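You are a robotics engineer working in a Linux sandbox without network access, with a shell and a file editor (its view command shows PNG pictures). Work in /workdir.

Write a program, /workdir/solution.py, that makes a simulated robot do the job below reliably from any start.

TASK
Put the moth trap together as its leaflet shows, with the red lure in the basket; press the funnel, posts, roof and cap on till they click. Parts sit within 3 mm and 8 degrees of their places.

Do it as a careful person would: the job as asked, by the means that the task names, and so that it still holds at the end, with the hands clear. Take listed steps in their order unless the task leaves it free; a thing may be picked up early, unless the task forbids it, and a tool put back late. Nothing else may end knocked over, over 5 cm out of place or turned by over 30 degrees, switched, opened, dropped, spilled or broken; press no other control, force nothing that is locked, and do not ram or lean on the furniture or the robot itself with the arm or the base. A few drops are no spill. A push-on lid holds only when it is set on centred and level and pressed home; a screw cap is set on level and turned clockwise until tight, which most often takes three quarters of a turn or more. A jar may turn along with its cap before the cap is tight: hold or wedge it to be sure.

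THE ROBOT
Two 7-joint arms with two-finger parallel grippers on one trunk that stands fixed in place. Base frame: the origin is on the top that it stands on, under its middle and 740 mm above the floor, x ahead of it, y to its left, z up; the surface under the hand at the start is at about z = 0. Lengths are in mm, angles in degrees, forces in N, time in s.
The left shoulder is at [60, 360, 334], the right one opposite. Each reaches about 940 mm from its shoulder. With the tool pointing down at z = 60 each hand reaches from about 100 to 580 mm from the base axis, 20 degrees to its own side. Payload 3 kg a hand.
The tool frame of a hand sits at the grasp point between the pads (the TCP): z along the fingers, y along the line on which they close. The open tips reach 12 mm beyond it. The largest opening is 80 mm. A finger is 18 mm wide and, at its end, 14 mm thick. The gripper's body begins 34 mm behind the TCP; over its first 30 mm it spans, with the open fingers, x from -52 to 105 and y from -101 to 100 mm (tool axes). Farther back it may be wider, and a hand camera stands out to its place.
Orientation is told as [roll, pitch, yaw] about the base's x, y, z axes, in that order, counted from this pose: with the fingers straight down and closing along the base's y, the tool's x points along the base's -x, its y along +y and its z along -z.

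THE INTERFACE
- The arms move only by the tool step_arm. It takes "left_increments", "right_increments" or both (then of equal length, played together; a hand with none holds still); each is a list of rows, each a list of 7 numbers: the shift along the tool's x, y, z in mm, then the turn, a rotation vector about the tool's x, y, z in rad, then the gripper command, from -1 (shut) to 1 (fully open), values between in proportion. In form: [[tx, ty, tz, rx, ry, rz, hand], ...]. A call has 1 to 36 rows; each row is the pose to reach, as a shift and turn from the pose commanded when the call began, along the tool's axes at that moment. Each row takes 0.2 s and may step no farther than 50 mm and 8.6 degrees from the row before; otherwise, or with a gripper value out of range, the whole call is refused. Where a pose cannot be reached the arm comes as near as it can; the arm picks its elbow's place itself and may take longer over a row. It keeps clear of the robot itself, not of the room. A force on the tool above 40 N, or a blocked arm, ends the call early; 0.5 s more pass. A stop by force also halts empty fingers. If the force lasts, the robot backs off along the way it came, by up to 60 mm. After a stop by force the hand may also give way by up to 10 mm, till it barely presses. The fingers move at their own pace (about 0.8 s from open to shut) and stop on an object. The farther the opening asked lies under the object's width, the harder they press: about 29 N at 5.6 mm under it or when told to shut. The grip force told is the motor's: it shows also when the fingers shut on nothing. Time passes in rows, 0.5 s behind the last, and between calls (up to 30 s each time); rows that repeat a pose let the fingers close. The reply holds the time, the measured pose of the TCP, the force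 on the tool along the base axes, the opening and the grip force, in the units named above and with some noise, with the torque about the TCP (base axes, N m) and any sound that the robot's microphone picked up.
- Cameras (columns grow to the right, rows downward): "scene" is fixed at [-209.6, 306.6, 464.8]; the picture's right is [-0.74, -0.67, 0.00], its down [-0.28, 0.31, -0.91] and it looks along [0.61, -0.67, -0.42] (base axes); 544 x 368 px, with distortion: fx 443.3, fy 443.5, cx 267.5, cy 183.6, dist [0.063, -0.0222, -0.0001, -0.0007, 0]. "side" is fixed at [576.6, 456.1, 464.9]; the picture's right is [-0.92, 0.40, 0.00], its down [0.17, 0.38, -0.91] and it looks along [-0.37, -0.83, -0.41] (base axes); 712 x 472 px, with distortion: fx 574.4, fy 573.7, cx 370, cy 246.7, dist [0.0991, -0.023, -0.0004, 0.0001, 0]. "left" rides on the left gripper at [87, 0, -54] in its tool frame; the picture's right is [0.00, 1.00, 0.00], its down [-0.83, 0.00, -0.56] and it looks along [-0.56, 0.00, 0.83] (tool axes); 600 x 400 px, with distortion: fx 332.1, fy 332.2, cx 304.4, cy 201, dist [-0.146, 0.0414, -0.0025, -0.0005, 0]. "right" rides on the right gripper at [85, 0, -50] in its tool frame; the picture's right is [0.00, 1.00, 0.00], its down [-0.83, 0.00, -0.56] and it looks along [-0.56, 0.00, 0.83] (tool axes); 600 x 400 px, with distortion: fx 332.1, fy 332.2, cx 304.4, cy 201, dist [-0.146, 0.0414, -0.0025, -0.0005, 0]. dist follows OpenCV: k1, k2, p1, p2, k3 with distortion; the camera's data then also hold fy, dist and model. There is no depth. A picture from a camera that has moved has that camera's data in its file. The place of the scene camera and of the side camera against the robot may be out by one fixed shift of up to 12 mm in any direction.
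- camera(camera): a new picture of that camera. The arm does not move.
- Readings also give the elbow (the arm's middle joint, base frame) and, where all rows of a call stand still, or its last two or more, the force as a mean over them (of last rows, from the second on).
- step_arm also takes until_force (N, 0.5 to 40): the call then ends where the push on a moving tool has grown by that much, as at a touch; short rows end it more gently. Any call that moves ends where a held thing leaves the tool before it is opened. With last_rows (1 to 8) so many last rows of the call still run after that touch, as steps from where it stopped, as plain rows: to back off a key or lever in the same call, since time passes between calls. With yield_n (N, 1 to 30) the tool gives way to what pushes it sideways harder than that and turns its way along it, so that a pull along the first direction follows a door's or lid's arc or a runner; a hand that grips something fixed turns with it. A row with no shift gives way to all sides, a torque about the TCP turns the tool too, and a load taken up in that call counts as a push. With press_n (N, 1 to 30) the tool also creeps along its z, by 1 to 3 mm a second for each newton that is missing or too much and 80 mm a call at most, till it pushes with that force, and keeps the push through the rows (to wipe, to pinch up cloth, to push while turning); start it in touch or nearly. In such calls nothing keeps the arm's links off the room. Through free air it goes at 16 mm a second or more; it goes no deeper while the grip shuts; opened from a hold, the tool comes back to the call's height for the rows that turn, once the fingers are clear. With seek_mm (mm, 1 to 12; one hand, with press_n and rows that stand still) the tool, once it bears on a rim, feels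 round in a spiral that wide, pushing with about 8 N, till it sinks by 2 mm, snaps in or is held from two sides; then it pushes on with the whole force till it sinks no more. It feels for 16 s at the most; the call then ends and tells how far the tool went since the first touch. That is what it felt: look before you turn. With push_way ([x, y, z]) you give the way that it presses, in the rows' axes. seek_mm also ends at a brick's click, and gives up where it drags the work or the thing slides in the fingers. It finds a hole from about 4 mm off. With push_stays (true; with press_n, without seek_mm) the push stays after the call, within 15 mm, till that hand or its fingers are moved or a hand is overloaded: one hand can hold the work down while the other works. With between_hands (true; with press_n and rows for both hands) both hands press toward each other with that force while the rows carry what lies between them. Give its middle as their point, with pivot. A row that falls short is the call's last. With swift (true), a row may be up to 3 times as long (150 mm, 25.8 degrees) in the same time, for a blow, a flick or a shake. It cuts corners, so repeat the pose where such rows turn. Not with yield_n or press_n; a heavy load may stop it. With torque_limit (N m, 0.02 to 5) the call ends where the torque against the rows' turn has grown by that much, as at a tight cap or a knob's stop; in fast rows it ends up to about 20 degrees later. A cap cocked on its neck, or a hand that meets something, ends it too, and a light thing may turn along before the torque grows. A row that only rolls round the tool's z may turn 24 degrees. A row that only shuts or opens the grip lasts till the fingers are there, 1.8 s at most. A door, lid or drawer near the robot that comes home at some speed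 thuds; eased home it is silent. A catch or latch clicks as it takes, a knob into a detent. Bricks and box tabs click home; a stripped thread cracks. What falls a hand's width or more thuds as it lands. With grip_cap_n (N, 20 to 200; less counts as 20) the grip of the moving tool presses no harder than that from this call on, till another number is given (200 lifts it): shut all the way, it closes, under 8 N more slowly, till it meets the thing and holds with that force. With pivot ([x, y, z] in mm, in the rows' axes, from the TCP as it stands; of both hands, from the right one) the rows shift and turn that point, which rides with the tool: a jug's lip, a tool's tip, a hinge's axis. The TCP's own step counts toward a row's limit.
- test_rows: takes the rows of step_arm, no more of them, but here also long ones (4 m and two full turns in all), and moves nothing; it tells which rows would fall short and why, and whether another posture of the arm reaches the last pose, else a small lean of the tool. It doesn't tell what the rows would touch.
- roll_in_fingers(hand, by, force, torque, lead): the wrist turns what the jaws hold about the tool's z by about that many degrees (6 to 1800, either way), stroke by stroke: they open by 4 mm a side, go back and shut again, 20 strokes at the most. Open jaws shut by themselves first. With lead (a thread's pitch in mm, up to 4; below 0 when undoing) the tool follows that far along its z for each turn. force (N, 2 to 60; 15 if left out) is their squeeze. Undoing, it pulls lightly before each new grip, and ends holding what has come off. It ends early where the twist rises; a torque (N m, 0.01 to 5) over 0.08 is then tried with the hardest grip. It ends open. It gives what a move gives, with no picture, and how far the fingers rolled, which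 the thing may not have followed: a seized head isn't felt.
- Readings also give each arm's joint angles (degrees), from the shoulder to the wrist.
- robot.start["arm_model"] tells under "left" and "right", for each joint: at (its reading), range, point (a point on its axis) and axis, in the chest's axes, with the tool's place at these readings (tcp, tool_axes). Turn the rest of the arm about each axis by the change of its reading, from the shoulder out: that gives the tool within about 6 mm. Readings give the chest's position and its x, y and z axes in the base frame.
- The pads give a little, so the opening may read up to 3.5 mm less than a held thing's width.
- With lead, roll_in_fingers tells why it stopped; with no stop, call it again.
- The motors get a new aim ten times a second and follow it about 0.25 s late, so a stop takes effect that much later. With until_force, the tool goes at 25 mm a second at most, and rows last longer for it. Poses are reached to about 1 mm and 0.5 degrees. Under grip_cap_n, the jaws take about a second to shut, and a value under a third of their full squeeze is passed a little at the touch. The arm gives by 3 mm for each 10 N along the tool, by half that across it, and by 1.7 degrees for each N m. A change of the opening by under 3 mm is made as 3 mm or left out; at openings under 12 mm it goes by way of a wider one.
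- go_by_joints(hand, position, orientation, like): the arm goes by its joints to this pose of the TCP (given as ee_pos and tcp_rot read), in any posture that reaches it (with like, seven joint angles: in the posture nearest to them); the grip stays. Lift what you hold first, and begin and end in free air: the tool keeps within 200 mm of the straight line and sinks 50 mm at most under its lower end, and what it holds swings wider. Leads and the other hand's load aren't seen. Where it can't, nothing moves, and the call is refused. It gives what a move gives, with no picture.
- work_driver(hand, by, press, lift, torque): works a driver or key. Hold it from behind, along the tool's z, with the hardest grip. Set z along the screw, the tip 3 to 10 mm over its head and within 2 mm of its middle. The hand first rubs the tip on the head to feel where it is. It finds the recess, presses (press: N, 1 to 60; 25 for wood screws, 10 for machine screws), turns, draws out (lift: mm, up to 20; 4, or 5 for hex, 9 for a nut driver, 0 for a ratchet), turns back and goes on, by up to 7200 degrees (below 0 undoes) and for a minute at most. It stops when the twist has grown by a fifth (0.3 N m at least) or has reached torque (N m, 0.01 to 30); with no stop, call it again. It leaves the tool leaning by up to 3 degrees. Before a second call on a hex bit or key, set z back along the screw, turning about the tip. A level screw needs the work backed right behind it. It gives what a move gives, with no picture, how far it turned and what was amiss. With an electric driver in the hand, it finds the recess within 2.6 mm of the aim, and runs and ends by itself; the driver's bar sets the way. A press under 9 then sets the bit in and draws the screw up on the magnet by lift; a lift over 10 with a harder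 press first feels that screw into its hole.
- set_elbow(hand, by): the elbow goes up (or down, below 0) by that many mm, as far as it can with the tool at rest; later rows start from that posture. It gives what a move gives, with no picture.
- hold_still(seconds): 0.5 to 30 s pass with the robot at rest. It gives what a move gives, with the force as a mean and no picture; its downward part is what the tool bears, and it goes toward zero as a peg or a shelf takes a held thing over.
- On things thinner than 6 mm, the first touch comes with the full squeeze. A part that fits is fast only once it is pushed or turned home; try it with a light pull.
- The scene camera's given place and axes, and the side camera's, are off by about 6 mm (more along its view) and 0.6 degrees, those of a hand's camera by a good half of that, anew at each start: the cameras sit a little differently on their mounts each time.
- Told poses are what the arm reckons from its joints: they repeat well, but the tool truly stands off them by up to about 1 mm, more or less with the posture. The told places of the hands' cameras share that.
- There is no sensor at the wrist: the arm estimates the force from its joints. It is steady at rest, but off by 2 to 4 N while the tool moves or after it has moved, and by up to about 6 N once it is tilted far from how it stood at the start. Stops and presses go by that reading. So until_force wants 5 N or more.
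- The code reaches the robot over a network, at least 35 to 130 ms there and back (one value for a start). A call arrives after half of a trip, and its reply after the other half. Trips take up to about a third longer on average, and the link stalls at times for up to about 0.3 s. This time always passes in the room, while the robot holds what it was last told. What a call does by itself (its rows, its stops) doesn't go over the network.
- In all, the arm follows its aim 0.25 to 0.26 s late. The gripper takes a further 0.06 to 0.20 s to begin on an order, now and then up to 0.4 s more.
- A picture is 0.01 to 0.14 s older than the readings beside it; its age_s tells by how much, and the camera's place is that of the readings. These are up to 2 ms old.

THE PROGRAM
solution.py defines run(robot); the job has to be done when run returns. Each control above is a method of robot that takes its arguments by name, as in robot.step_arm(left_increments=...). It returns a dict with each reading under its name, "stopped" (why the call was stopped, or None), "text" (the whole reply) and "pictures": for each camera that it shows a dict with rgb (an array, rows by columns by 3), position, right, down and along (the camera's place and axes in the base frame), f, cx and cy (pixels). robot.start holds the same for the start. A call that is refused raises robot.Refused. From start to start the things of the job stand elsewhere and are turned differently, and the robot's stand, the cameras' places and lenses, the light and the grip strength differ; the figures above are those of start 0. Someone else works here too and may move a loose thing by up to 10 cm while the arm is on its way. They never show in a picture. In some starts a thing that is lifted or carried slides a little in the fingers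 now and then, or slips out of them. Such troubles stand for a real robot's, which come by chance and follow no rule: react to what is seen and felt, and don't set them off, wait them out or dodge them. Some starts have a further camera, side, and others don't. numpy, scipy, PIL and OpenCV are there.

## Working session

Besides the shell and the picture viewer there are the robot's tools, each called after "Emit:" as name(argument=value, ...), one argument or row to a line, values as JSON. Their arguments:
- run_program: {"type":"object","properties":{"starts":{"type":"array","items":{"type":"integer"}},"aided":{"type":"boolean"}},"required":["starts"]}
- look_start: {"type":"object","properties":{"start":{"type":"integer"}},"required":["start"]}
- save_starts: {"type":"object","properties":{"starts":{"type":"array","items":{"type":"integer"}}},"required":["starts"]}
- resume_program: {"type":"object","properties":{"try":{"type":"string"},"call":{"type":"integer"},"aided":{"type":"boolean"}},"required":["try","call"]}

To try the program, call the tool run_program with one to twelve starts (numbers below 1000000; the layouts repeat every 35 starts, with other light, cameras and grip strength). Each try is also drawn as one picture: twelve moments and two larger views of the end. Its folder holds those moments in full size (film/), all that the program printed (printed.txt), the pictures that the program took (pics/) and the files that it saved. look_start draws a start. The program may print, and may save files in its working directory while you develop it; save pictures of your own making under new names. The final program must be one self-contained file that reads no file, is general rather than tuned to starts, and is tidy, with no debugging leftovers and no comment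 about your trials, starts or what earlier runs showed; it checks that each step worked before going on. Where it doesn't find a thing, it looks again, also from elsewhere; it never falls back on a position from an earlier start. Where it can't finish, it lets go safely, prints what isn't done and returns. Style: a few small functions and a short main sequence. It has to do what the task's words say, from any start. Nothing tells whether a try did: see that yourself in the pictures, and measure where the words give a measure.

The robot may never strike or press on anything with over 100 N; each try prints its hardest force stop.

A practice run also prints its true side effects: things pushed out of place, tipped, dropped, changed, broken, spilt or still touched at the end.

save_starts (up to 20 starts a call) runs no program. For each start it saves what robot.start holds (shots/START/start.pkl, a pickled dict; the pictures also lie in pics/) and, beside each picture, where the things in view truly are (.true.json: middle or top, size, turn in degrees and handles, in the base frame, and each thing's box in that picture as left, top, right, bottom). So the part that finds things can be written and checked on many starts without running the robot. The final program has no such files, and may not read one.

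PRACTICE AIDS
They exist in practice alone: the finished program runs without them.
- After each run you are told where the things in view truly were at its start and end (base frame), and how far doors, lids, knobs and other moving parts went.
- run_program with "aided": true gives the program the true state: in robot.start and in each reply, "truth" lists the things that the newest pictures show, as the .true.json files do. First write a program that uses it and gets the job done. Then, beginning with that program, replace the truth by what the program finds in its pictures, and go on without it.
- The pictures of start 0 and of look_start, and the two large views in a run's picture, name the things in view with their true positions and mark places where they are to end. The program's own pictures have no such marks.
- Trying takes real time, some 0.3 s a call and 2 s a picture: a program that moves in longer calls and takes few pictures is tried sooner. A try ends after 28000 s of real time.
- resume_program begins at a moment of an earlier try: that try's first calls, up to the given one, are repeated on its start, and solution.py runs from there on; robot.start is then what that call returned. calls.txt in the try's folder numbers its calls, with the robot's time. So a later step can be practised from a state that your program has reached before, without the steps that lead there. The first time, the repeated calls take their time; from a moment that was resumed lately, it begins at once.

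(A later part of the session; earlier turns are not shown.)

```bash
cd /workdir && wc -l dev/*.py && cat dev/p1.py
```

```text
    76 dev/base.py
    37 dev/devhooks.py
    85 dev/e1.py
    88 dev/geo.py
   140 dev/geo2.py
    33 dev/kin.py
    11 dev/kin0.py
    31 dev/lib.py
    17 dev/m1.py
   174 dev/p1.py
   176 dev/p2.py
   167 dev/p3.py
    89 dev/p4.py
   480 dev/p5.py
    20 dev/sheet.py
    12 dev/t1.py
    22 dev/t10.py
    21 dev/t11.py
    36 dev/t12.py
     9 dev/t2.py
    15 dev/t3.py
     7 dev/t4.py
    12 dev/t5.py
    19 dev/t6.py
    15 dev/t7.py
    19 dev/t8.py
    17 dev/t9.py
     7 dev/z.py
  1835 total
"""Puts the moth trap together with the right arm, guided by its hand camera and its sense of force.

Lengths are in mm and angles in degrees. A pose is a 4 x 4 matrix in the base frame.
"""
import cv2
import numpy as np
from scipy.ndimage import distance_transform_edt
from scipy.sparse.csgraph import dijkstra
from scipy.spatial.transform import Rotation


class Trouble(Exception):
    """A step did not work."""


class Lost(Trouble):
    """The held part is no longer in the fingers."""


# ---------------------------------------------------------------- poses and kinematics

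def spin(axis, angle):
    """Rotation matrices about axis 0, 1 or 2, for one angle or an array of them."""
    angle = np.radians(angle)
    i, j = (axis + 1) % 3, (axis + 2) % 3
    m = np.zeros(np.shape(angle) + (3, 3))
    m[..., axis, axis] = 1
    m[..., i, i] = m[..., j, j] = np.cos(angle)
    m[..., j, i], m[..., i, j] = np.sin(angle), -np.sin(angle)
    return m


def frame(place=(0, 0, 0), turn=np.eye(3)):
    pose = np.eye(4)
    pose[:3, :3], pose[:3, 3] = turn, place
    return pose


def nudge(change):
    """The pose for a small shift and a turn, given as six numbers."""
    return frame(change[:3], Rotation.from_rotvec(np.radians(change[3:])).as_matrix())


def carry(pose, points):
    return np.asarray(points) @ pose[:3, :3].T + pose[:3, 3]


def raised(pose, height):
    return frame((0, 0, height)) @ pose


def tilt_of(pose):
    return np.degrees(np.arccos(np.clip(pose[2, 2], -1, 1)))


def yaw_of(pose):
    return np.degrees(np.arctan2(pose[1, 0], pose[0, 0]))


DOWN = np.diag([-1.0, 1.0, -1.0])


def tool_pose(place, yaw=0, pitch=0, roll=0):
    return frame(place, spin(2, yaw) @ spin(1, pitch) @ spin(0, roll) @ DOWN)


SHOULDER = np.array([60.0, -360.0, 334.0])
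UPPER_ARM, FOREARM, HAND = np.array([82.5, 0, 316]), np.array([-82.5, 0, 384]), np.array([-88.0, 0, 207])
LIMITS = np.array([[-164, -99, -164, 6, -164, -33, -209], [164, 99, 164, 174, 164, 179, 119]])


def links(q):
    """(origin, axes) of the seven links at joint angles q; the last is the tool."""
    axes = [spin(2, q[..., 0])]
    for joint in range(1, 7):
        axes.append(axes[-1] @ spin(2 - joint % 2, q[..., joint]))
    elbow = SHOULDER + axes[2] @ UPPER_ARM
    wrist = elbow + axes[3] @ FOREARM
    shoulder = np.broadcast_to(SHOULDER, elbow.shape)
    return list(zip((shoulder, shoulder, elbow, elbow, wrist, wrist, wrist + axes[5] @ HAND), axes))


def slack(q):
    """How far the joints are from their nearest limit."""
    return np.minimum(q - LIMITS[0], LIMITS[1] - q).min(-1)


def dexterity(q):
    """How far the arm is from a singular posture, where it neither moves nor feels well."""
    origins, axes = zip(*links(q))
    origins, axes = np.array(origins)[[0, 0, 0, 3, 4, 4, 6]], np.array([m[..., 2 - joint % 2] for joint, m in enumerate(axes)])
    jacobian = np.concatenate([np.cross(axes, origins[-1] - origins) / 300, axes], -1)
    return np.linalg.svd(np.moveaxis(jacobian, 0, -1), compute_uv=False)[..., -1]


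def postures(pose, step=3.0):
    """The joint angles that reach a tool pose, for every step of the last joint."""
    q7 = np.tile(np.arange(LIMITS[0, 6], LIMITS[1, 6], step), 2)
    link6 = pose[:3, :3] @ spin(2, -q7)
    reach = pose[:3, 3] - link6 @ HAND - SHOULDER
    a, b = np.linalg.norm(UPPER_ARM), np.linalg.norm(FOREARM)
    with np.errstate(invalid="ignore"):
        bend = np.arccos(((reach ** 2).sum(1) - a * a - b * b) / (2 * a * b))
        q4 = np.degrees(bend + np.arccos(UPPER_ARM @ FOREARM / (a * b)))
        in4, in6 = spin(1, -q4) @ UPPER_ARM + FOREARM, np.einsum("nji,nj->ni", link6, reach)
        q5 = np.degrees(np.arcsin(-in6[:, 1] / in4[:, 0]))
    q5[len(q5) // 2:] = -q5[len(q5) // 2:] % 360 - 180
    q6 = np.arctan2(np.cos(np.radians(q5)) * in4[:, 0], in4[:, 2]) - np.arctan2(in6[:, 0], in6[:, 2])
    q6 = (np.degrees(q6) + 90) % 360 - 90
    m = link6 @ spin(1, -q6) @ spin(2, -q5) @ spin(1, -q4)
    q = np.concatenate([np.c_[np.degrees(np.arctan2(s * m[:, 1, 2], s * m[:, 0, 2])),
                              np.degrees(s * np.arccos(m[:, 2, 2].clip(-1, 1))),
                              np.degrees(np.arctan2(s * m[:, 2, 1], -s * m[:, 2, 0])), q4, q5, q6, q7]
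                        for s in (1, -1)])
    return q[slack(q) > 1]


# ---------------------------------------------------------------- keeping clear

# Balls (x, y, z, radius) that cover each link, in its own axes.
LINK_BALLS = [
    [(0, -70, 0, 60), (0, -25, -40, 58), (0, 0, -120, 58), (0, 0, -170, 58)],
    [(0, 70, 0, 60), (0, 25, 40, 58), (0, 0, 120, 58), (0, 0, 180, 58)],
    [(-82, 0, -70, 56), (0, 55, 0, 56)],
    [(0, -55, 0, 56), (-82, 0, 80, 58)],
    [(0, 0, -220, 58), (0, 45, -175, 50), (0, 82, -120, 34), (0, 90, -70, 36), (0, 80, 0, 52)],
    [(0, 0, 0, 52), (-45, 0, 0, 50), (-88, 0, -30, 50), (-88, 0, 25, 48)],
    [(0, 0, -130, 46), (0, -65, -122, 28), (87, 0, -58, 24), (50, 0, -78, 14), (-36, 0, -66, 22)]
    + [(0, y, z, r) for y in range(-80, 81, 32) for z, r in ((-56, 23), (-92, 29))],
]
# Upright cylinders (x, y, radius, top) of the robot's fixed parts: both bases and the mast's foot.
STAND = [(60, -360, 74, 70), (60, -360, 62, 150), (0, -360, 92, 100), (30, 360, 130, 420), (-10, 0, 62, 100)]
MAST = [(-20 - 0.27 * z, 0, z, 36) for z in range(100, 800, 40)]
LEAFLET_LEAN = 0.5


def finger_balls(opening):
    return [(0, side * (opening / 2 + y), z, r) for side in (-1, 1) for y, z, r in ((7, 3, 9), (10, -12, 12), (14, -26, 13))]


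CELL = 3.0
TABLE = np.stack(np.meshgrid(np.arange(-45, 620, CELL), np.arange(-800, 420, CELL), 0.0, indexing="ij"), -1)[:, :, 0]
TABLE_X, TABLE_Y = TABLE[:, 0, 0], TABLE[0, :, 1]
COARSE = TABLE[::3, ::3]


class Room:
    """What the arm keeps clear of: the wall at a y, the leaflet's foot at an x, and heights on the coarse grid."""

    def __init__(self, wall, leaflet, heights):
        self.wall, self.leaflet, self.heights = wall, leaflet, heights
        free = np.arange(0, 400, 3 * CELL) >= heights[..., None]
        free[0, -1, 0] = False
        self.to_clutter = 3 * CELL * (distance_transform_edt(free) - 0.5)

    def clearance(self, q, obstacles, hand_balls, floor=0):
        """The smallest gap between the arm, with these further balls on its hand, and the room or itself."""
        placed = []
        for (origin, axes), balls in zip(links(q), LINK_BALLS[:6] + [LINK_BALLS[6] + hand_balls]):
            balls = np.array(balls, float)
            centres = origin[:, None] + np.einsum("nij,kj->nki", axes, balls[:, :3])
            placed.append(np.concatenate([centres, np.broadcast_to(balls[:, 3:], centres.shape[:2] + (1,))], 2))
        balls = np.concatenate(placed[2:], 1)
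        x, y, z, r = np.moveaxis(balls, 2, 0)
        cells = np.int32((balls[..., :3] - COARSE[0, 0]) / (3 * CELL) + 0.5).clip(0, np.array(self.to_clutter.shape) - 1)
        gaps = [z - floor, y - self.wall, (self.leaflet + LEAFLET_LEAN * z - x) / np.hypot(1, LEAFLET_LEAN),
                self.to_clutter[tuple(np.moveaxis(cells, 2, 0))]]
        for cx, cy, radius, top in STAND + obstacles:
            out, over = np.hypot(x - cx, y - cy) - radius, z - top
            gaps.append(np.hypot(out.clip(0), over.clip(0)) + np.maximum(out, over).clip(None, 0))
        far = np.concatenate(placed[4:], 1)[:, :, None]
        near = np.concatenate(placed[:2] + [np.broadcast_to(MAST, (len(q), len(MAST), 4))], 1)[:, None]
        own = np.linalg.norm(far[..., :3] - near[..., :3], axis=3) - far[..., 3] - near[..., 3]
        return np.minimum((np.min(gaps, 0) - r).min(1), own.min((1, 2)) - 10)
```

```bash
cd /workdir && cat dev/p2.py
```

```text
JOINT_COST = np.array([1, 1.2, 0.7, 1.2, 0.5, 0.5, 0.2])


def route(start, goal, clearance, rng, margin=25):
    """Joint waypoints from start to goal along which the arm keeps the margin, save near the two ends."""
    ends = np.array([start, goal])
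    end_gaps = clearance(ends) - 2

    def free(q):
        from_ends = np.linalg.norm((q[:, None] - ends) * JOINT_COST, axis=2)
        upright = links(q)[-1][1][:, 2, 2] < max(-0.5, links(ends)[-1][1][:, 2, 2].max() + 0.1)
        return upright & (clearance(q) >= np.minimum(margin, (end_gaps + 0.4 * from_ends).min(1)))

    def passable(a, b):
        return free(np.linspace(a, b, 3 + int(np.abs((b - a) * JOINT_COST).max() / 2))).all()

    if passable(start, goal):
        return [goal]
    share = rng.uniform(-0.3, 1.3, (900, 1)).clip(0, 1)
    nodes = start + share * (goal - start) + rng.normal(size=(900, 7)) * rng.uniform(3, 30, (900, 1))
    nodes = nodes[slack(nodes) > 3]
    nodes = np.concatenate([ends, nodes[free(nodes)][:220]])
    cost = np.linalg.norm((nodes[:, None] - nodes) * JOINT_COST, axis=2) + 8
    cost += cost ** 2 / 400
    checked = set()
    for _ in range(1200):
        length, before = dijkstra(cost, indices=1, return_predecessors=True)
        if np.isinf(length[0]):
            break
        path = [0]
        while path[-1] != 1:
            path.append(before[path[-1]])
        for i, j in set(zip(path, path[1:])) - checked:
            checked.add((i, j))
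            if not passable(nodes[i], nodes[j]):
                cost[i, j] = cost[j, i] = np.inf
                break
        else:
            return list(nodes[path[1:]])
    return None


# ---------------------------------------------------------------- the arm

class Arm:
    """The right arm: where it is, what it carries, and its moves."""

    def __init__(self, robot, obstacles):
        self.robot, self.obstacles, self.rng = robot, obstacles, np.random.default_rng(0)
        self.room = Room(SHOULDER[1] - 170, 460, np.where(COARSE[..., 0] > 200, 160, 0))
        self.load, self.held_width, self.grip, self.heard = [], 0, 1.0, ""
        self.take(robot.start)

    def take(self, reply):
        roll, pitch, yaw = reply["right_tcp_rot"]
        self.pose = tool_pose(reply["right_ee_pos"], yaw, pitch, roll)
        self.q, self.opening = np.array(reply["right_joint angles"]), reply["right_opening"]
        self.stopped = reply["stopped"]
        self.heard += reply["text"]
        TRACE(self, reply)  #dev
        if self.load and self.grip < -0.99 and ("left the tool" in reply["text"] or self.opening < self.held_width - 4):
            raise Lost("the part slipped out of the fingers")

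    def clearance(self, q):
        return self.room.clearance(q, self.obstacles(), finger_balls(self.opening) + self.load)

    def rate(self, pose, rise=0, fingers=None):
        """What it costs to work at a tool pose, and the joint angles for that pose raised by rise.

        Fingers is the opening and the obstacles that the fingers have to keep clear of at the pose itself.
        """
        low, high = postures(pose), postures(raised(pose, rise))
        if not len(low) or not len(high):
            return np.inf, None
        high = high[np.abs(low[:, None] - high).sum(2).argmin(1)]
        lean = np.abs(np.sin(np.radians(low[:, 1])) * np.sin(np.radians(low[:, 2])))
        cost = (2 * (8 - np.minimum(slack(low), slack(high))).clip(0) + 60 * lean + 20 * (np.abs(low[:, 4]) > 90)
                + 0.03 * (np.abs(high - self.q) * JOINT_COST).sum(1) + 3 * (np.abs(low - high).max(1) - 30).clip(0))
        few = np.argsort(cost)[:30]
        low, high, cost = low[few], high[few], cost[few]
        gap = np.minimum(self.room.clearance(low, self.obstacles(), []), self.clearance(high) + 5)
        if fingers:
            gap = np.minimum(gap, self.room.clearance(low, fingers[1], finger_balls(fingers[0]), -50) + 12)
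        cost += 150 * (0.22 - dexterity(low)).clip(0) + 0.7 * (22 - gap).clip(0) + 4 * (10 - gap).clip(0)
        self.why = gap[cost.argmin()], dexterity(low)[cost.argmin()]  #dev
        return (cost.min(), high[cost.argmin()]) if gap[cost.argmin()] > -3 else (np.inf, None)

    def cheapest(self, options, rise=0, fingers=None):
        """Of (pose, cost) options, the whole cost of the best one, its index, and the joint angles over it."""
        best = (np.inf, None, None)
        for index, (pose, extra) in sorted(enumerate(options), key=lambda option: option[1][1]):
            if best[0] > extra + 3:
                cost, q = self.rate(pose, rise, fingers)
                if cost + extra < best[0]:
                    best = (cost + extra, index, q)
                    self.best_why = self.why  #dev
        return best

    def approach(self, options, rise=0, fingers=None):
        """Goes over the best of these (pose, cost) options and tells its index."""
        cost, index, q = self.cheapest(options, rise, fingers)
        if q is None:
            raise Trouble("the arm cannot get there without touching something")
        LOG("   choose", round(cost), "gap, dex", np.round(self.best_why, 2).tolist(), q.round())  #dev
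        self.travel(q)
        return index

    def travel(self, goal):
        """Goes to these joint angles, round whatever is in the way."""
        for margin in (20, 20, 20, 15, 15, 15, 10, 10, 10):
            waypoints = route(self.q, goal, self.clearance, self.rng, margin)
            if waypoints is not None and all(self.swing(q) for q in waypoints):
                return
        raise Trouble("the arm finds no way there")

    def swing(self, goal):
        """Turns the joints evenly to these angles; tells whether the arm has followed."""
        pieces = 1 + int(np.abs((goal - self.q) * JOINT_COST).max() / 45)
        for q in np.linspace(self.q, goal, pieces + 1)[1:]:
            place, axes = links(q)[-1]
            angles = Rotation.from_matrix(axes @ DOWN).as_euler("xyz", degrees=True)
            try:
                self.take(self.robot.go_by_joints(hand="right", position=place.tolist(),
                                                  orientation=angles.tolist(), like=q.tolist()))
            except self.robot.Refused:
                LOG("   refused", q.round(), self.clearance(q[None]))  #dev
                between = np.linspace(self.q, q, 3 + min(33, int(np.abs(q - self.q).sum() / 7)))[1:]
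                self.follow([frame(*links(step)[-1]) for step in between])
            if self.stopped:
                raise Trouble("the arm was stopped on its way")
            if max(np.linalg.norm(a[0] - b[0]) for a, b in zip(links(q), links(self.q))) > 50 or abs(q[4] - self.q[4]) > 60:
                LOG("   strayed", q.round())  #dev
                return False
        return True

    def follow(self, poses, **options):
        """Takes the tool through poses that lie close to each other, one in each row."""
        changes = np.linalg.inv(self.pose) @ poses
        rows = np.c_[changes[:, :3, 3], Rotation.from_matrix(changes[:, :3, :3]).as_rotvec(), np.full(len(poses), self.grip)]
        self.take(self.robot.step_arm(right_increments=rows.tolist(), **options))

    def step(self, goal, pace=15, wait=0, **options):
        """Moves the tool straight to a pose, by pace mm a row, and stays for wait rows."""
        change = np.linalg.inv(self.pose) @ goal
        change = np.r_[change[:3, 3], Rotation.from_matrix(change[:3, :3]).as_rotvec(degrees=True)]
        count = 1 + int(max(np.linalg.norm(change[:3]) / pace, np.linalg.norm(change[3:]) / 6))
        shares = np.r_[np.linspace(0, 1, min(count, 36 - wait) + 1)[1:], np.ones(wait)]
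        self.follow([self.pose @ nudge(share * change) for share in shares], **options)

    def miss(self, goal):
        return np.linalg.norm(self.pose[:3, 3] - goal[:3, 3])

    def press(self, force):
        """Pushes straight down for two seconds."""
        self.step(self.pose, wait=10, press_n=force, push_way=(-self.pose[2, :3]).tolist())

    def clicked(self):
        return "snap" in self.heard or "click" in self.heard

    def open_to(self, width):
        self.grip = float(np.clip(width / 40 - 1, -1, 1))
        self.step(self.pose)


def park_left_arm(robot):
    """Lifts the left hand and takes it to its own side."""
    reply = robot.start
    for goal in ([*reply["left_ee_pos"][:2], 450], [400, 380, 480]):
        roll, pitch, yaw = reply["left_tcp_rot"]
        shift = carry(np.linalg.inv(tool_pose(reply["left_ee_pos"], yaw, pitch, roll)), goal)
        shares = np.linspace(0, 1, 2 + int(np.linalg.norm(shift) / 40))[1:]
        reply = robot.step_arm(left_increments=[[*(share * shift).tolist(), 0, 0, 0, 1] for share in shares])
    if reply["left_ee_pos"][1] < 250:
        raise Trouble("the left arm does not get out of the way")
```

```bash
cd /workdir && cat dev/p3.py dev/p4.py
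```

```text
# ---------------------------------------------------------------- the parts

class Shape:
    """A body made of outlines of (radius, height), each turned about an upright axis at an offset along x."""

    def __init__(self, outline, socket=()):
        self.outlines = [(0, outline)] + [(side * SOCKETS_AT, socket) for side in (-1, 1) if socket]
        self.radius, self.height = np.max(outline + list(socket), 0)
        self.sections = []
        for offset, corners in self.outlines:
            section = np.zeros((900, 900), np.uint8)
            cv2.fillPoly(section, [np.int32([(10 * r if r else -9, 10 * z + 10) for r, z in corners])], 1)
            self.sections.append((offset, cv2.erode(section, np.ones((3, 3))) > 0))

    def holds(self, points):
        x, y, z = np.moveaxis(points, -1, 0)
        return np.any([section[np.int32(10 * z + 10.5).clip(0, 899), np.int32(10 * np.hypot(x - offset, y)).clip(0, 899)]
                       for offset, section in self.sections], 0)

    def edges(self, eye):
        """Points on the rims and on the contours seen from the eye, and the directions of these lines."""
        points, ways = [], []
        for offset, corners in self.outlines:
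            x, y, z = eye - (offset, 0, 0)
            for (r0, z0), (r1, z1) in zip(corners, corners[1:] + corners[:1]):
                if r0:
                    around = spin(2, np.arange(0, 360, 6 if r0 > 25 else 12))
                    points.append(around @ (r0, 0, z0) + (offset, 0, 0))
                    ways.append(around[:, :, 1])
                if r0 and z1 - z0 > 4:
                    half = np.arccos(np.clip((r0 + (r1 - r0) * (z - z0) / (z1 - z0)) / np.hypot(x, y), -1, 1))
                    for side in spin(2, np.degrees(np.arctan2(y, x) + np.array([half, -half]))):
                        line, way = along(side @ (r0, 0, z0), side @ (r1, 0, z1))
                        points.append(line + (offset, 0, 0))
                        ways.append(way)
        return np.concatenate(points), np.concatenate(ways)


def along(start, end, gap=1.5):
    """Points spread along a line, and its direction at each."""
    length = np.linalg.norm(np.subtract(end, start))
    points = np.linspace(start, end, 3 + min(int(length / gap), 20))[1:-1]
    return points, np.tile(np.subtract(end, start) / length, (len(points), 1))


class Fingers:
    """The two fingers at an opening, in the tool's frame."""

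    PAD_EDGES = [((8.9, 9.4, -4.5), (8.9, 9.4, 9)), ((8.9, 14.3, -4.5), (8.9, 14.3, 9)), ((8, 7.9, -5.5), (-7, 7.9, -5.5)),
                 ((8.9, 1.5, 10), (8.9, 9, 10)), ((-7.8, 1.5, -5.5), (-7.8, 7.5, -5.5))]

    def __init__(self, opening):
        self.opening = opening

    def holds(self, points):
        x, y, z = np.moveaxis(points, -1, 0)
        y, flare = np.abs(y) - self.opening / 2, np.maximum(0, -5 - z)
        return (np.abs(x) < 10.5 + 0.15 * flare) & (z < 12) & (y > -1) & (y < 16 + 0.6 * flare)

    def edges(self, eye):
        lines = [along(*(np.add(ends, (0, self.opening / 2, 0)) * (1, side, 1)), gap=0.7)
                 for ends in self.PAD_EDGES for side in (-1, 1)]
        return [np.concatenate(column) for column in zip(*lines)]


SOCKETS_AT = 46
BUCKET = Shape([(0, 0), (42.1, 0), (49.8, 75), (52.4, 75), (52.4, 84.3), (46.7, 84.1), (39.5, 3.5), (0, 3.5)])
FUNNEL = Shape([(18.9, 0), (22, 0), (37, 26), (58, 26), (58, 29.9), (33.8, 29.9)],
               [(5.1, 29.9), (9.4, 29.9), (9.4, 42), (5.1, 42)])
POST = Shape([(0, 0), (3.9, 0), (4.9, 1.3), (4.9, 12.9), (6.9, 12.9), (6.9, 57), (4.9, 57), (4.9, 68.7), (3.9, 70), (0, 70)])
ROOF = Shape([(12.1, 0), (67.9, 0), (67.9, 3.8), (19.9, 3.8), (19.9, 15.7), (12.1, 15.7)],
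             [(5.4, 3.8), (8.9, 3.8), (8.9, 10.5), (5.4, 10.5)])
BASKET = Shape([(0, 0), (10.7, 0), (11.6, 1.2), (11.6, 29.5), (15.9, 29.5), (15.9, 33.5), (11.6, 33.5), (11.6, 41.8),
                (8.8, 42.6), (8.8, 4), (0, 4)])
LURE = Shape([(0, 0), (5.9, 0), (5.9, 30.3), (0, 30.3)])
CAP = Shape([(0, 0), (15.4, 0), (15.5, 11.9), (7, 13.4), (4.7, 20.8), (8, 20.8), (8, 23.9), (0, 23.9)])


# ---------------------------------------------------------------- seeing

def camera_pose(picture):
    axes = np.transpose([picture["right"], picture["down"], picture["along"]])
    return frame(picture["position"], Rotation.from_matrix(axes).as_matrix())


class View:
    """A picture of the hand camera, with the poses of the camera and the tool."""

    def __init__(self, picture, eye, tool, opening):
        self.picture, self.eye, self.tool, self.opening = picture, eye, tool, opening
        sharp = edge_maps(picture["rgb"])
        self.edges = [sharp, cv2.GaussianBlur(sharp, (0, 0), 1) * 1.3, cv2.GaussianBlur(sharp, (0, 0), 2) * 2]

    def project(self, points):
        x, y, z = np.moveaxis(carry(np.linalg.inv(self.eye), points), -1, 0)
        x, y = x / np.maximum(z, 1e-3), y / np.maximum(z, 1e-3)
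        k1, k2, p1, p2, k3 = self.picture["dist"]
        r = np.minimum(x * x + y * y, 2)
        gain = 1 + r * (k1 + r * (k2 + r * k3)) + 2 * (p1 * y + p2 * x).clip(-0.1, 0.1)
        return np.stack([self.picture["f"] * (x * gain + p2 * r) + self.picture["cx"],
                         self.picture["fy"] * (y * gain + p1 * r) + self.picture["cy"]], -1)

    def shows(self, points, solids=()):
        """Which points lie in the picture and are not hidden by these (shape, pose) pairs."""
        seen = (np.abs(self.project(points) / self.picture["rgb"].shape[1::-1] - 0.5) < 0.49).all(-1)
        rays = self.eye[:3, 3] - points[seen]
        rays = points[seen, None] + (rays / np.linalg.norm(rays, axis=1)[:, None])[:, None] * RAY_STEPS[:, None]
        for shape, pose in solids:
            open_rays = ~shape.holds(carry(np.linalg.inv(pose), rays)).any(1)
            seen[seen], rays = open_rays, rays[open_rays]
        return seen



def edge_maps(rgb):
    """How sharp an edge lies at each pixel, from 0 to 1, in one picture for each of eight directions."""
    image = cv2.GaussianBlur(np.float32(rgb), (0, 0), 0.8)
    across, down = (cv2.Sobel(image, -1, *order, scale=1 / 8) for order in ((1, 0), (0, 1)))
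    grain = 1.5 + 0.025 * cv2.blur(image.mean(2), (9, 9))
    maps = []
    for angle in np.arange(8) * np.pi / 8:
        way = np.array([np.cos(angle), np.sin(angle)])
        offsets = np.stack(np.meshgrid(*[np.arange(-3, 4)] * 2), -1)
        beside, ahead = offsets @ (-way[1], way[0]), offsets @ way
        stroke = np.exp(-(ahead / 2.5) ** 2 - (beside / 0.5) ** 2)
        slope = np.linalg.norm(cv2.filter2D(np.float32(way[0] * down - way[1] * across), -1, stroke / stroke.sum()), axis=2)
        nearby = cv2.dilate(slope, np.ones((7, 7)))
        maps.append(slope ** 2 / (nearby + 1e-6) / (nearby + grain))
    return np.concatenate(maps)


RAY_STEPS = np.r_[np.arange(1, 20, 0.7), np.arange(20, 190, 1.7)]


def fit(view, bodies, pose, spread, hiding=()):
    """Lays (shape, relative pose) bodies onto the picture's edges, from a pose that is known to within spread.

    Gives the pose and how well the edges agree, from 0 to 1. With hiding=None every edge counts as seen.
    """
    rng, spread = np.random.default_rng(0), np.array(spread, float)
    change, quality = np.zeros(6), 0.0
    for scope, count, blurs in ((1.3, 8000, (2, 1, 1)), (0.25, 800, (1, 1, 0, 0)), (0.08, 400, (0, 0, 0, 0, 0))):
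        now = pose @ nudge(change)
        lines = [(shape.edges(carry(np.linalg.inv(now @ place), view.eye[:3, 3])), place) for shape, place in bodies]
        points = np.concatenate([carry(place, line[0]) for line, place in lines])
        ways = np.concatenate([line[1] @ place[:3, :3].T for line, place in lines])
        solids = [] if hiding is None else [(Fingers(view.opening), view.tool), *hiding, *((s, now @ p) for s, p in bodies)]
        seen = np.flatnonzero(view.shows(carry(now, points), solids))
        if len(seen) < 25:
            return pose, 0.0
        seen = rng.permutation(seen)[:200 if scope > 1 else 600]
        points, pixels = points[seen], view.project(carry(now, points[seen]))
        across, down = (view.project(carry(now, points + 0.01 * ways[seen])) - pixels).T
        slopes = np.array([view.project(carry(pose @ nudge(change + 0.01 * unit), points)) - pixels for unit in np.eye(6)]) / 0.01
        pixels[:, 1] += np.round(np.arctan2(down, across) * 8 / np.pi) % 8 * len(view.picture["rgb"])
        trials = rng.normal(size=(count, 6)) * spread * scope
        for blur in blurs:
            at = np.float32(pixels + np.tensordot(trials, slopes, 1))
            agreement = cv2.remap(view.edges[blur], at, None, cv2.INTER_LINEAR if blur else cv2.INTER_CUBIC).mean(1)
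            best = np.argsort((((trials + change) / spread) ** 2).sum(1) - 200 * agreement)[:20]
            step, quality = trials[best[0]], agreement[best[0]]
            scatter = rng.normal(size=(400, 20)) @ (trials[best] - trials[best].mean(0)) / 7
            trials = np.r_[trials[best], np.repeat(trials[best], 20, 0) + scatter]
        change += step
    return pose @ nudge(change), quality


# ---------------------------------------------------------------- finding things on the table

def from_above(view, image, height=0.0, grid=TABLE):
    """An image of the view, redrawn on the table's grid as if it lay at this height."""
    return cv2.remap(np.float32(image), np.float32(view.project(grid + (0, 0, height))), None, cv2.INTER_LINEAR)


def uncovered(view, solids):
    """1 at the pixels that neither the fingers nor these (shape, pose) pairs cover."""
    mask = np.ones(view.picture["rgb"].shape[:2], np.uint8)
    finger = np.array([(x, view.opening / 2 + y, z) for x in (-11, 12) for y, z in ((-1, 12), (16, 12), (-1, -20), (36, -30))])
    hulls = [carry(view.tool, finger * (1, side, 1)) for side in (-1, 1)]
    hulls += [carry(pose, shape.edges(np.array([1e3, 0, 0]))[0]) for shape, pose in solids]
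    for points in hulls:
        if view.shows(points).any():
            cv2.fillConvexPoly(mask, cv2.convexHull(np.int32(view.project(points).clip(-3000, 3000))), 0)
    return cv2.erode(mask, np.ones((7, 7)))


def log_colours(view):
    return np.log(cv2.blur(np.float32(view.picture["rgb"]), (3, 3)) + 4)


def table_colour(views):
    """The usual log colour of the stretch of table ahead of the arm."""
    points = TABLE[(TABLE_X > 200) & (TABLE_X < 440)][::4, (TABLE_Y > -500) & (TABLE_Y < 100)].reshape(-1, 3)
    pixels = [np.int32(view.project(points[view.shows(points)])) for view in views]
    return np.median(np.concatenate([log_colours(view)[at[:, 1], at[:, 0]] for view, at in zip(views, pixels)]), 0)


def likeness(view, grey, colour):
    """How much each pixel looks like a colour, from 0 to 1, where the table has the log colour grey."""
    red, light, blue = np.moveaxis(log_colours(view) - grey, 2, 0)
    red, blue = red - light, blue - light
    neutral = np.minimum(0.2 - np.abs(red), 0.35 + blue) / 0.1
    return {"yellow": np.minimum(-0.45 - blue, 0.5 - red) / 0.2, "green": (-0.06 - red) / 0.15, "red": (red - 0.45) / 0.25,
            "neutral": neutral, "white": np.minimum(neutral, 0.4 + light / 1.3), "grey": np.minimum(neutral, (0.6 - np.abs(light)) / 0.1)}[colour].clip(0, 1)


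def likely_places(views, grey, shape, colour, rests, known, allowed):
    """The poses, best first, at which a body in one of its rest poses is filled with its colour and ringed by another."""
    masks = [uncovered(view, known) for view in views]
    images = [np.dstack([likeness(view, grey, colour) * mask, mask]) for view, mask in zip(views, masks)]
    low, high = np.percentile(carry(rests[0], shape.edges(np.array([1e3, 0, 0]))[0])[:, 2], (0, 100))
    heights = high - np.array([2, 0.3 * (high - low), 0.5 * (high - low), 0.8 * (high - low)])
    span = CELL * np.arange(-30, 31)
    scores = np.zeros((len(rests),) + allowed.shape)
    for height in heights:
        total = sum(from_above(view, image, height) for view, image in zip(views, images))
        plane = np.stack(np.meshgrid(span, span, height, indexing="ij"), -1)[:, :, 0]
        for score, rest in zip(scores, rests):
            inside = shape.holds(carry(np.linalg.inv(rest), plane))
            away = cv2.distanceTransform(np.uint8(~inside), cv2.DIST_L2, 3) * CELL
            fill, ring = (cv2.filter2D(total, -1, kernel / kernel.sum()) for kernel in (inside, (away > 5) & (away < 14)))
            share = [both[..., 0] / (both[..., 1] + 1e-3) for both in (fill, ring)]
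            score += (share[0] - share[1]) * np.minimum(fill[..., 1], ring[..., 1]).clip(0, 0.7) / 0.7 / len(heights)
    best = np.float32(scores.max(0) * allowed)
    peaks = np.argwhere((best == cv2.dilate(best, np.ones((7, 7)))) & (best > max(0.03, 0.3 * best.max())))
    peaks = sorted(map(tuple, peaks), key=lambda cell: -best[cell])[:12 if colour == "white" else 4]
    return [frame(TABLE[cell]) @ rests[scores[:, cell[0], cell[1]].argmax()] for cell in peaks]


def survey_room(views, grey):
    """The y of the wall's foot and the x of the leaflet's foot: where the grey of the table ends."""
    masks = [uncovered(view, []) for view in views]
    total = sum(from_above(view, np.dstack([(log_colours(view) - grey) * mask[..., None], mask])) for view, mask in zip(views, masks))
    red, light, blue = np.moveaxis(total[..., :3] / (total[..., 3:] + 1e-3), 2, 0)
    steps = [np.median((blue - red)[(TABLE_X > 200) & (TABLE_X < 450)], 0), np.median(light[:, (TABLE_Y > -400) & (TABLE_Y < -100)], 1)]
    steps = [np.convolve(profile, [1, 1, 1, 0, -1, -1, -1], "same") for profile in steps]
    return TABLE_Y[np.argmax(steps[0] * (TABLE_Y < -450))], TABLE_X[np.argmax(steps[1] * (TABLE_X > 380) * (TABLE_X < 600))]


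def clutter_heights(views, grey, known):
    """On every third cell of the grid, how high something other than the known parts may stand."""
    images = []
    for view in views:
        mask = uncovered(view, known)
        smooth = view.edges[0].reshape(8, *mask.shape).max(0) < 0.45
        calm = cv2.erode(np.uint8(smooth & (likeness(view, grey, "grey") > 0.3)), np.ones((3, 3)))
        _, patches, sizes, _ = cv2.connectedComponentsWithStats(calm, connectivity=4)
        images.append(np.dstack([calm * mask * (sizes[patches, 4] > 3000), mask]))
    standing, heights = True, 0
    for height in range(0, 260, 10):
        bare, seen = np.moveaxis(sum(from_above(view, image, height, COARSE) for view, image in zip(views, images)), 2, 0)
        standing = standing & (bare < 0.5) & ((seen > 0.5) | (height > 0))
        heights = heights + 10 * standing
    return cv2.morphologyEx(np.float32(heights), cv2.MORPH_OPEN, np.ones((3, 3)))
```

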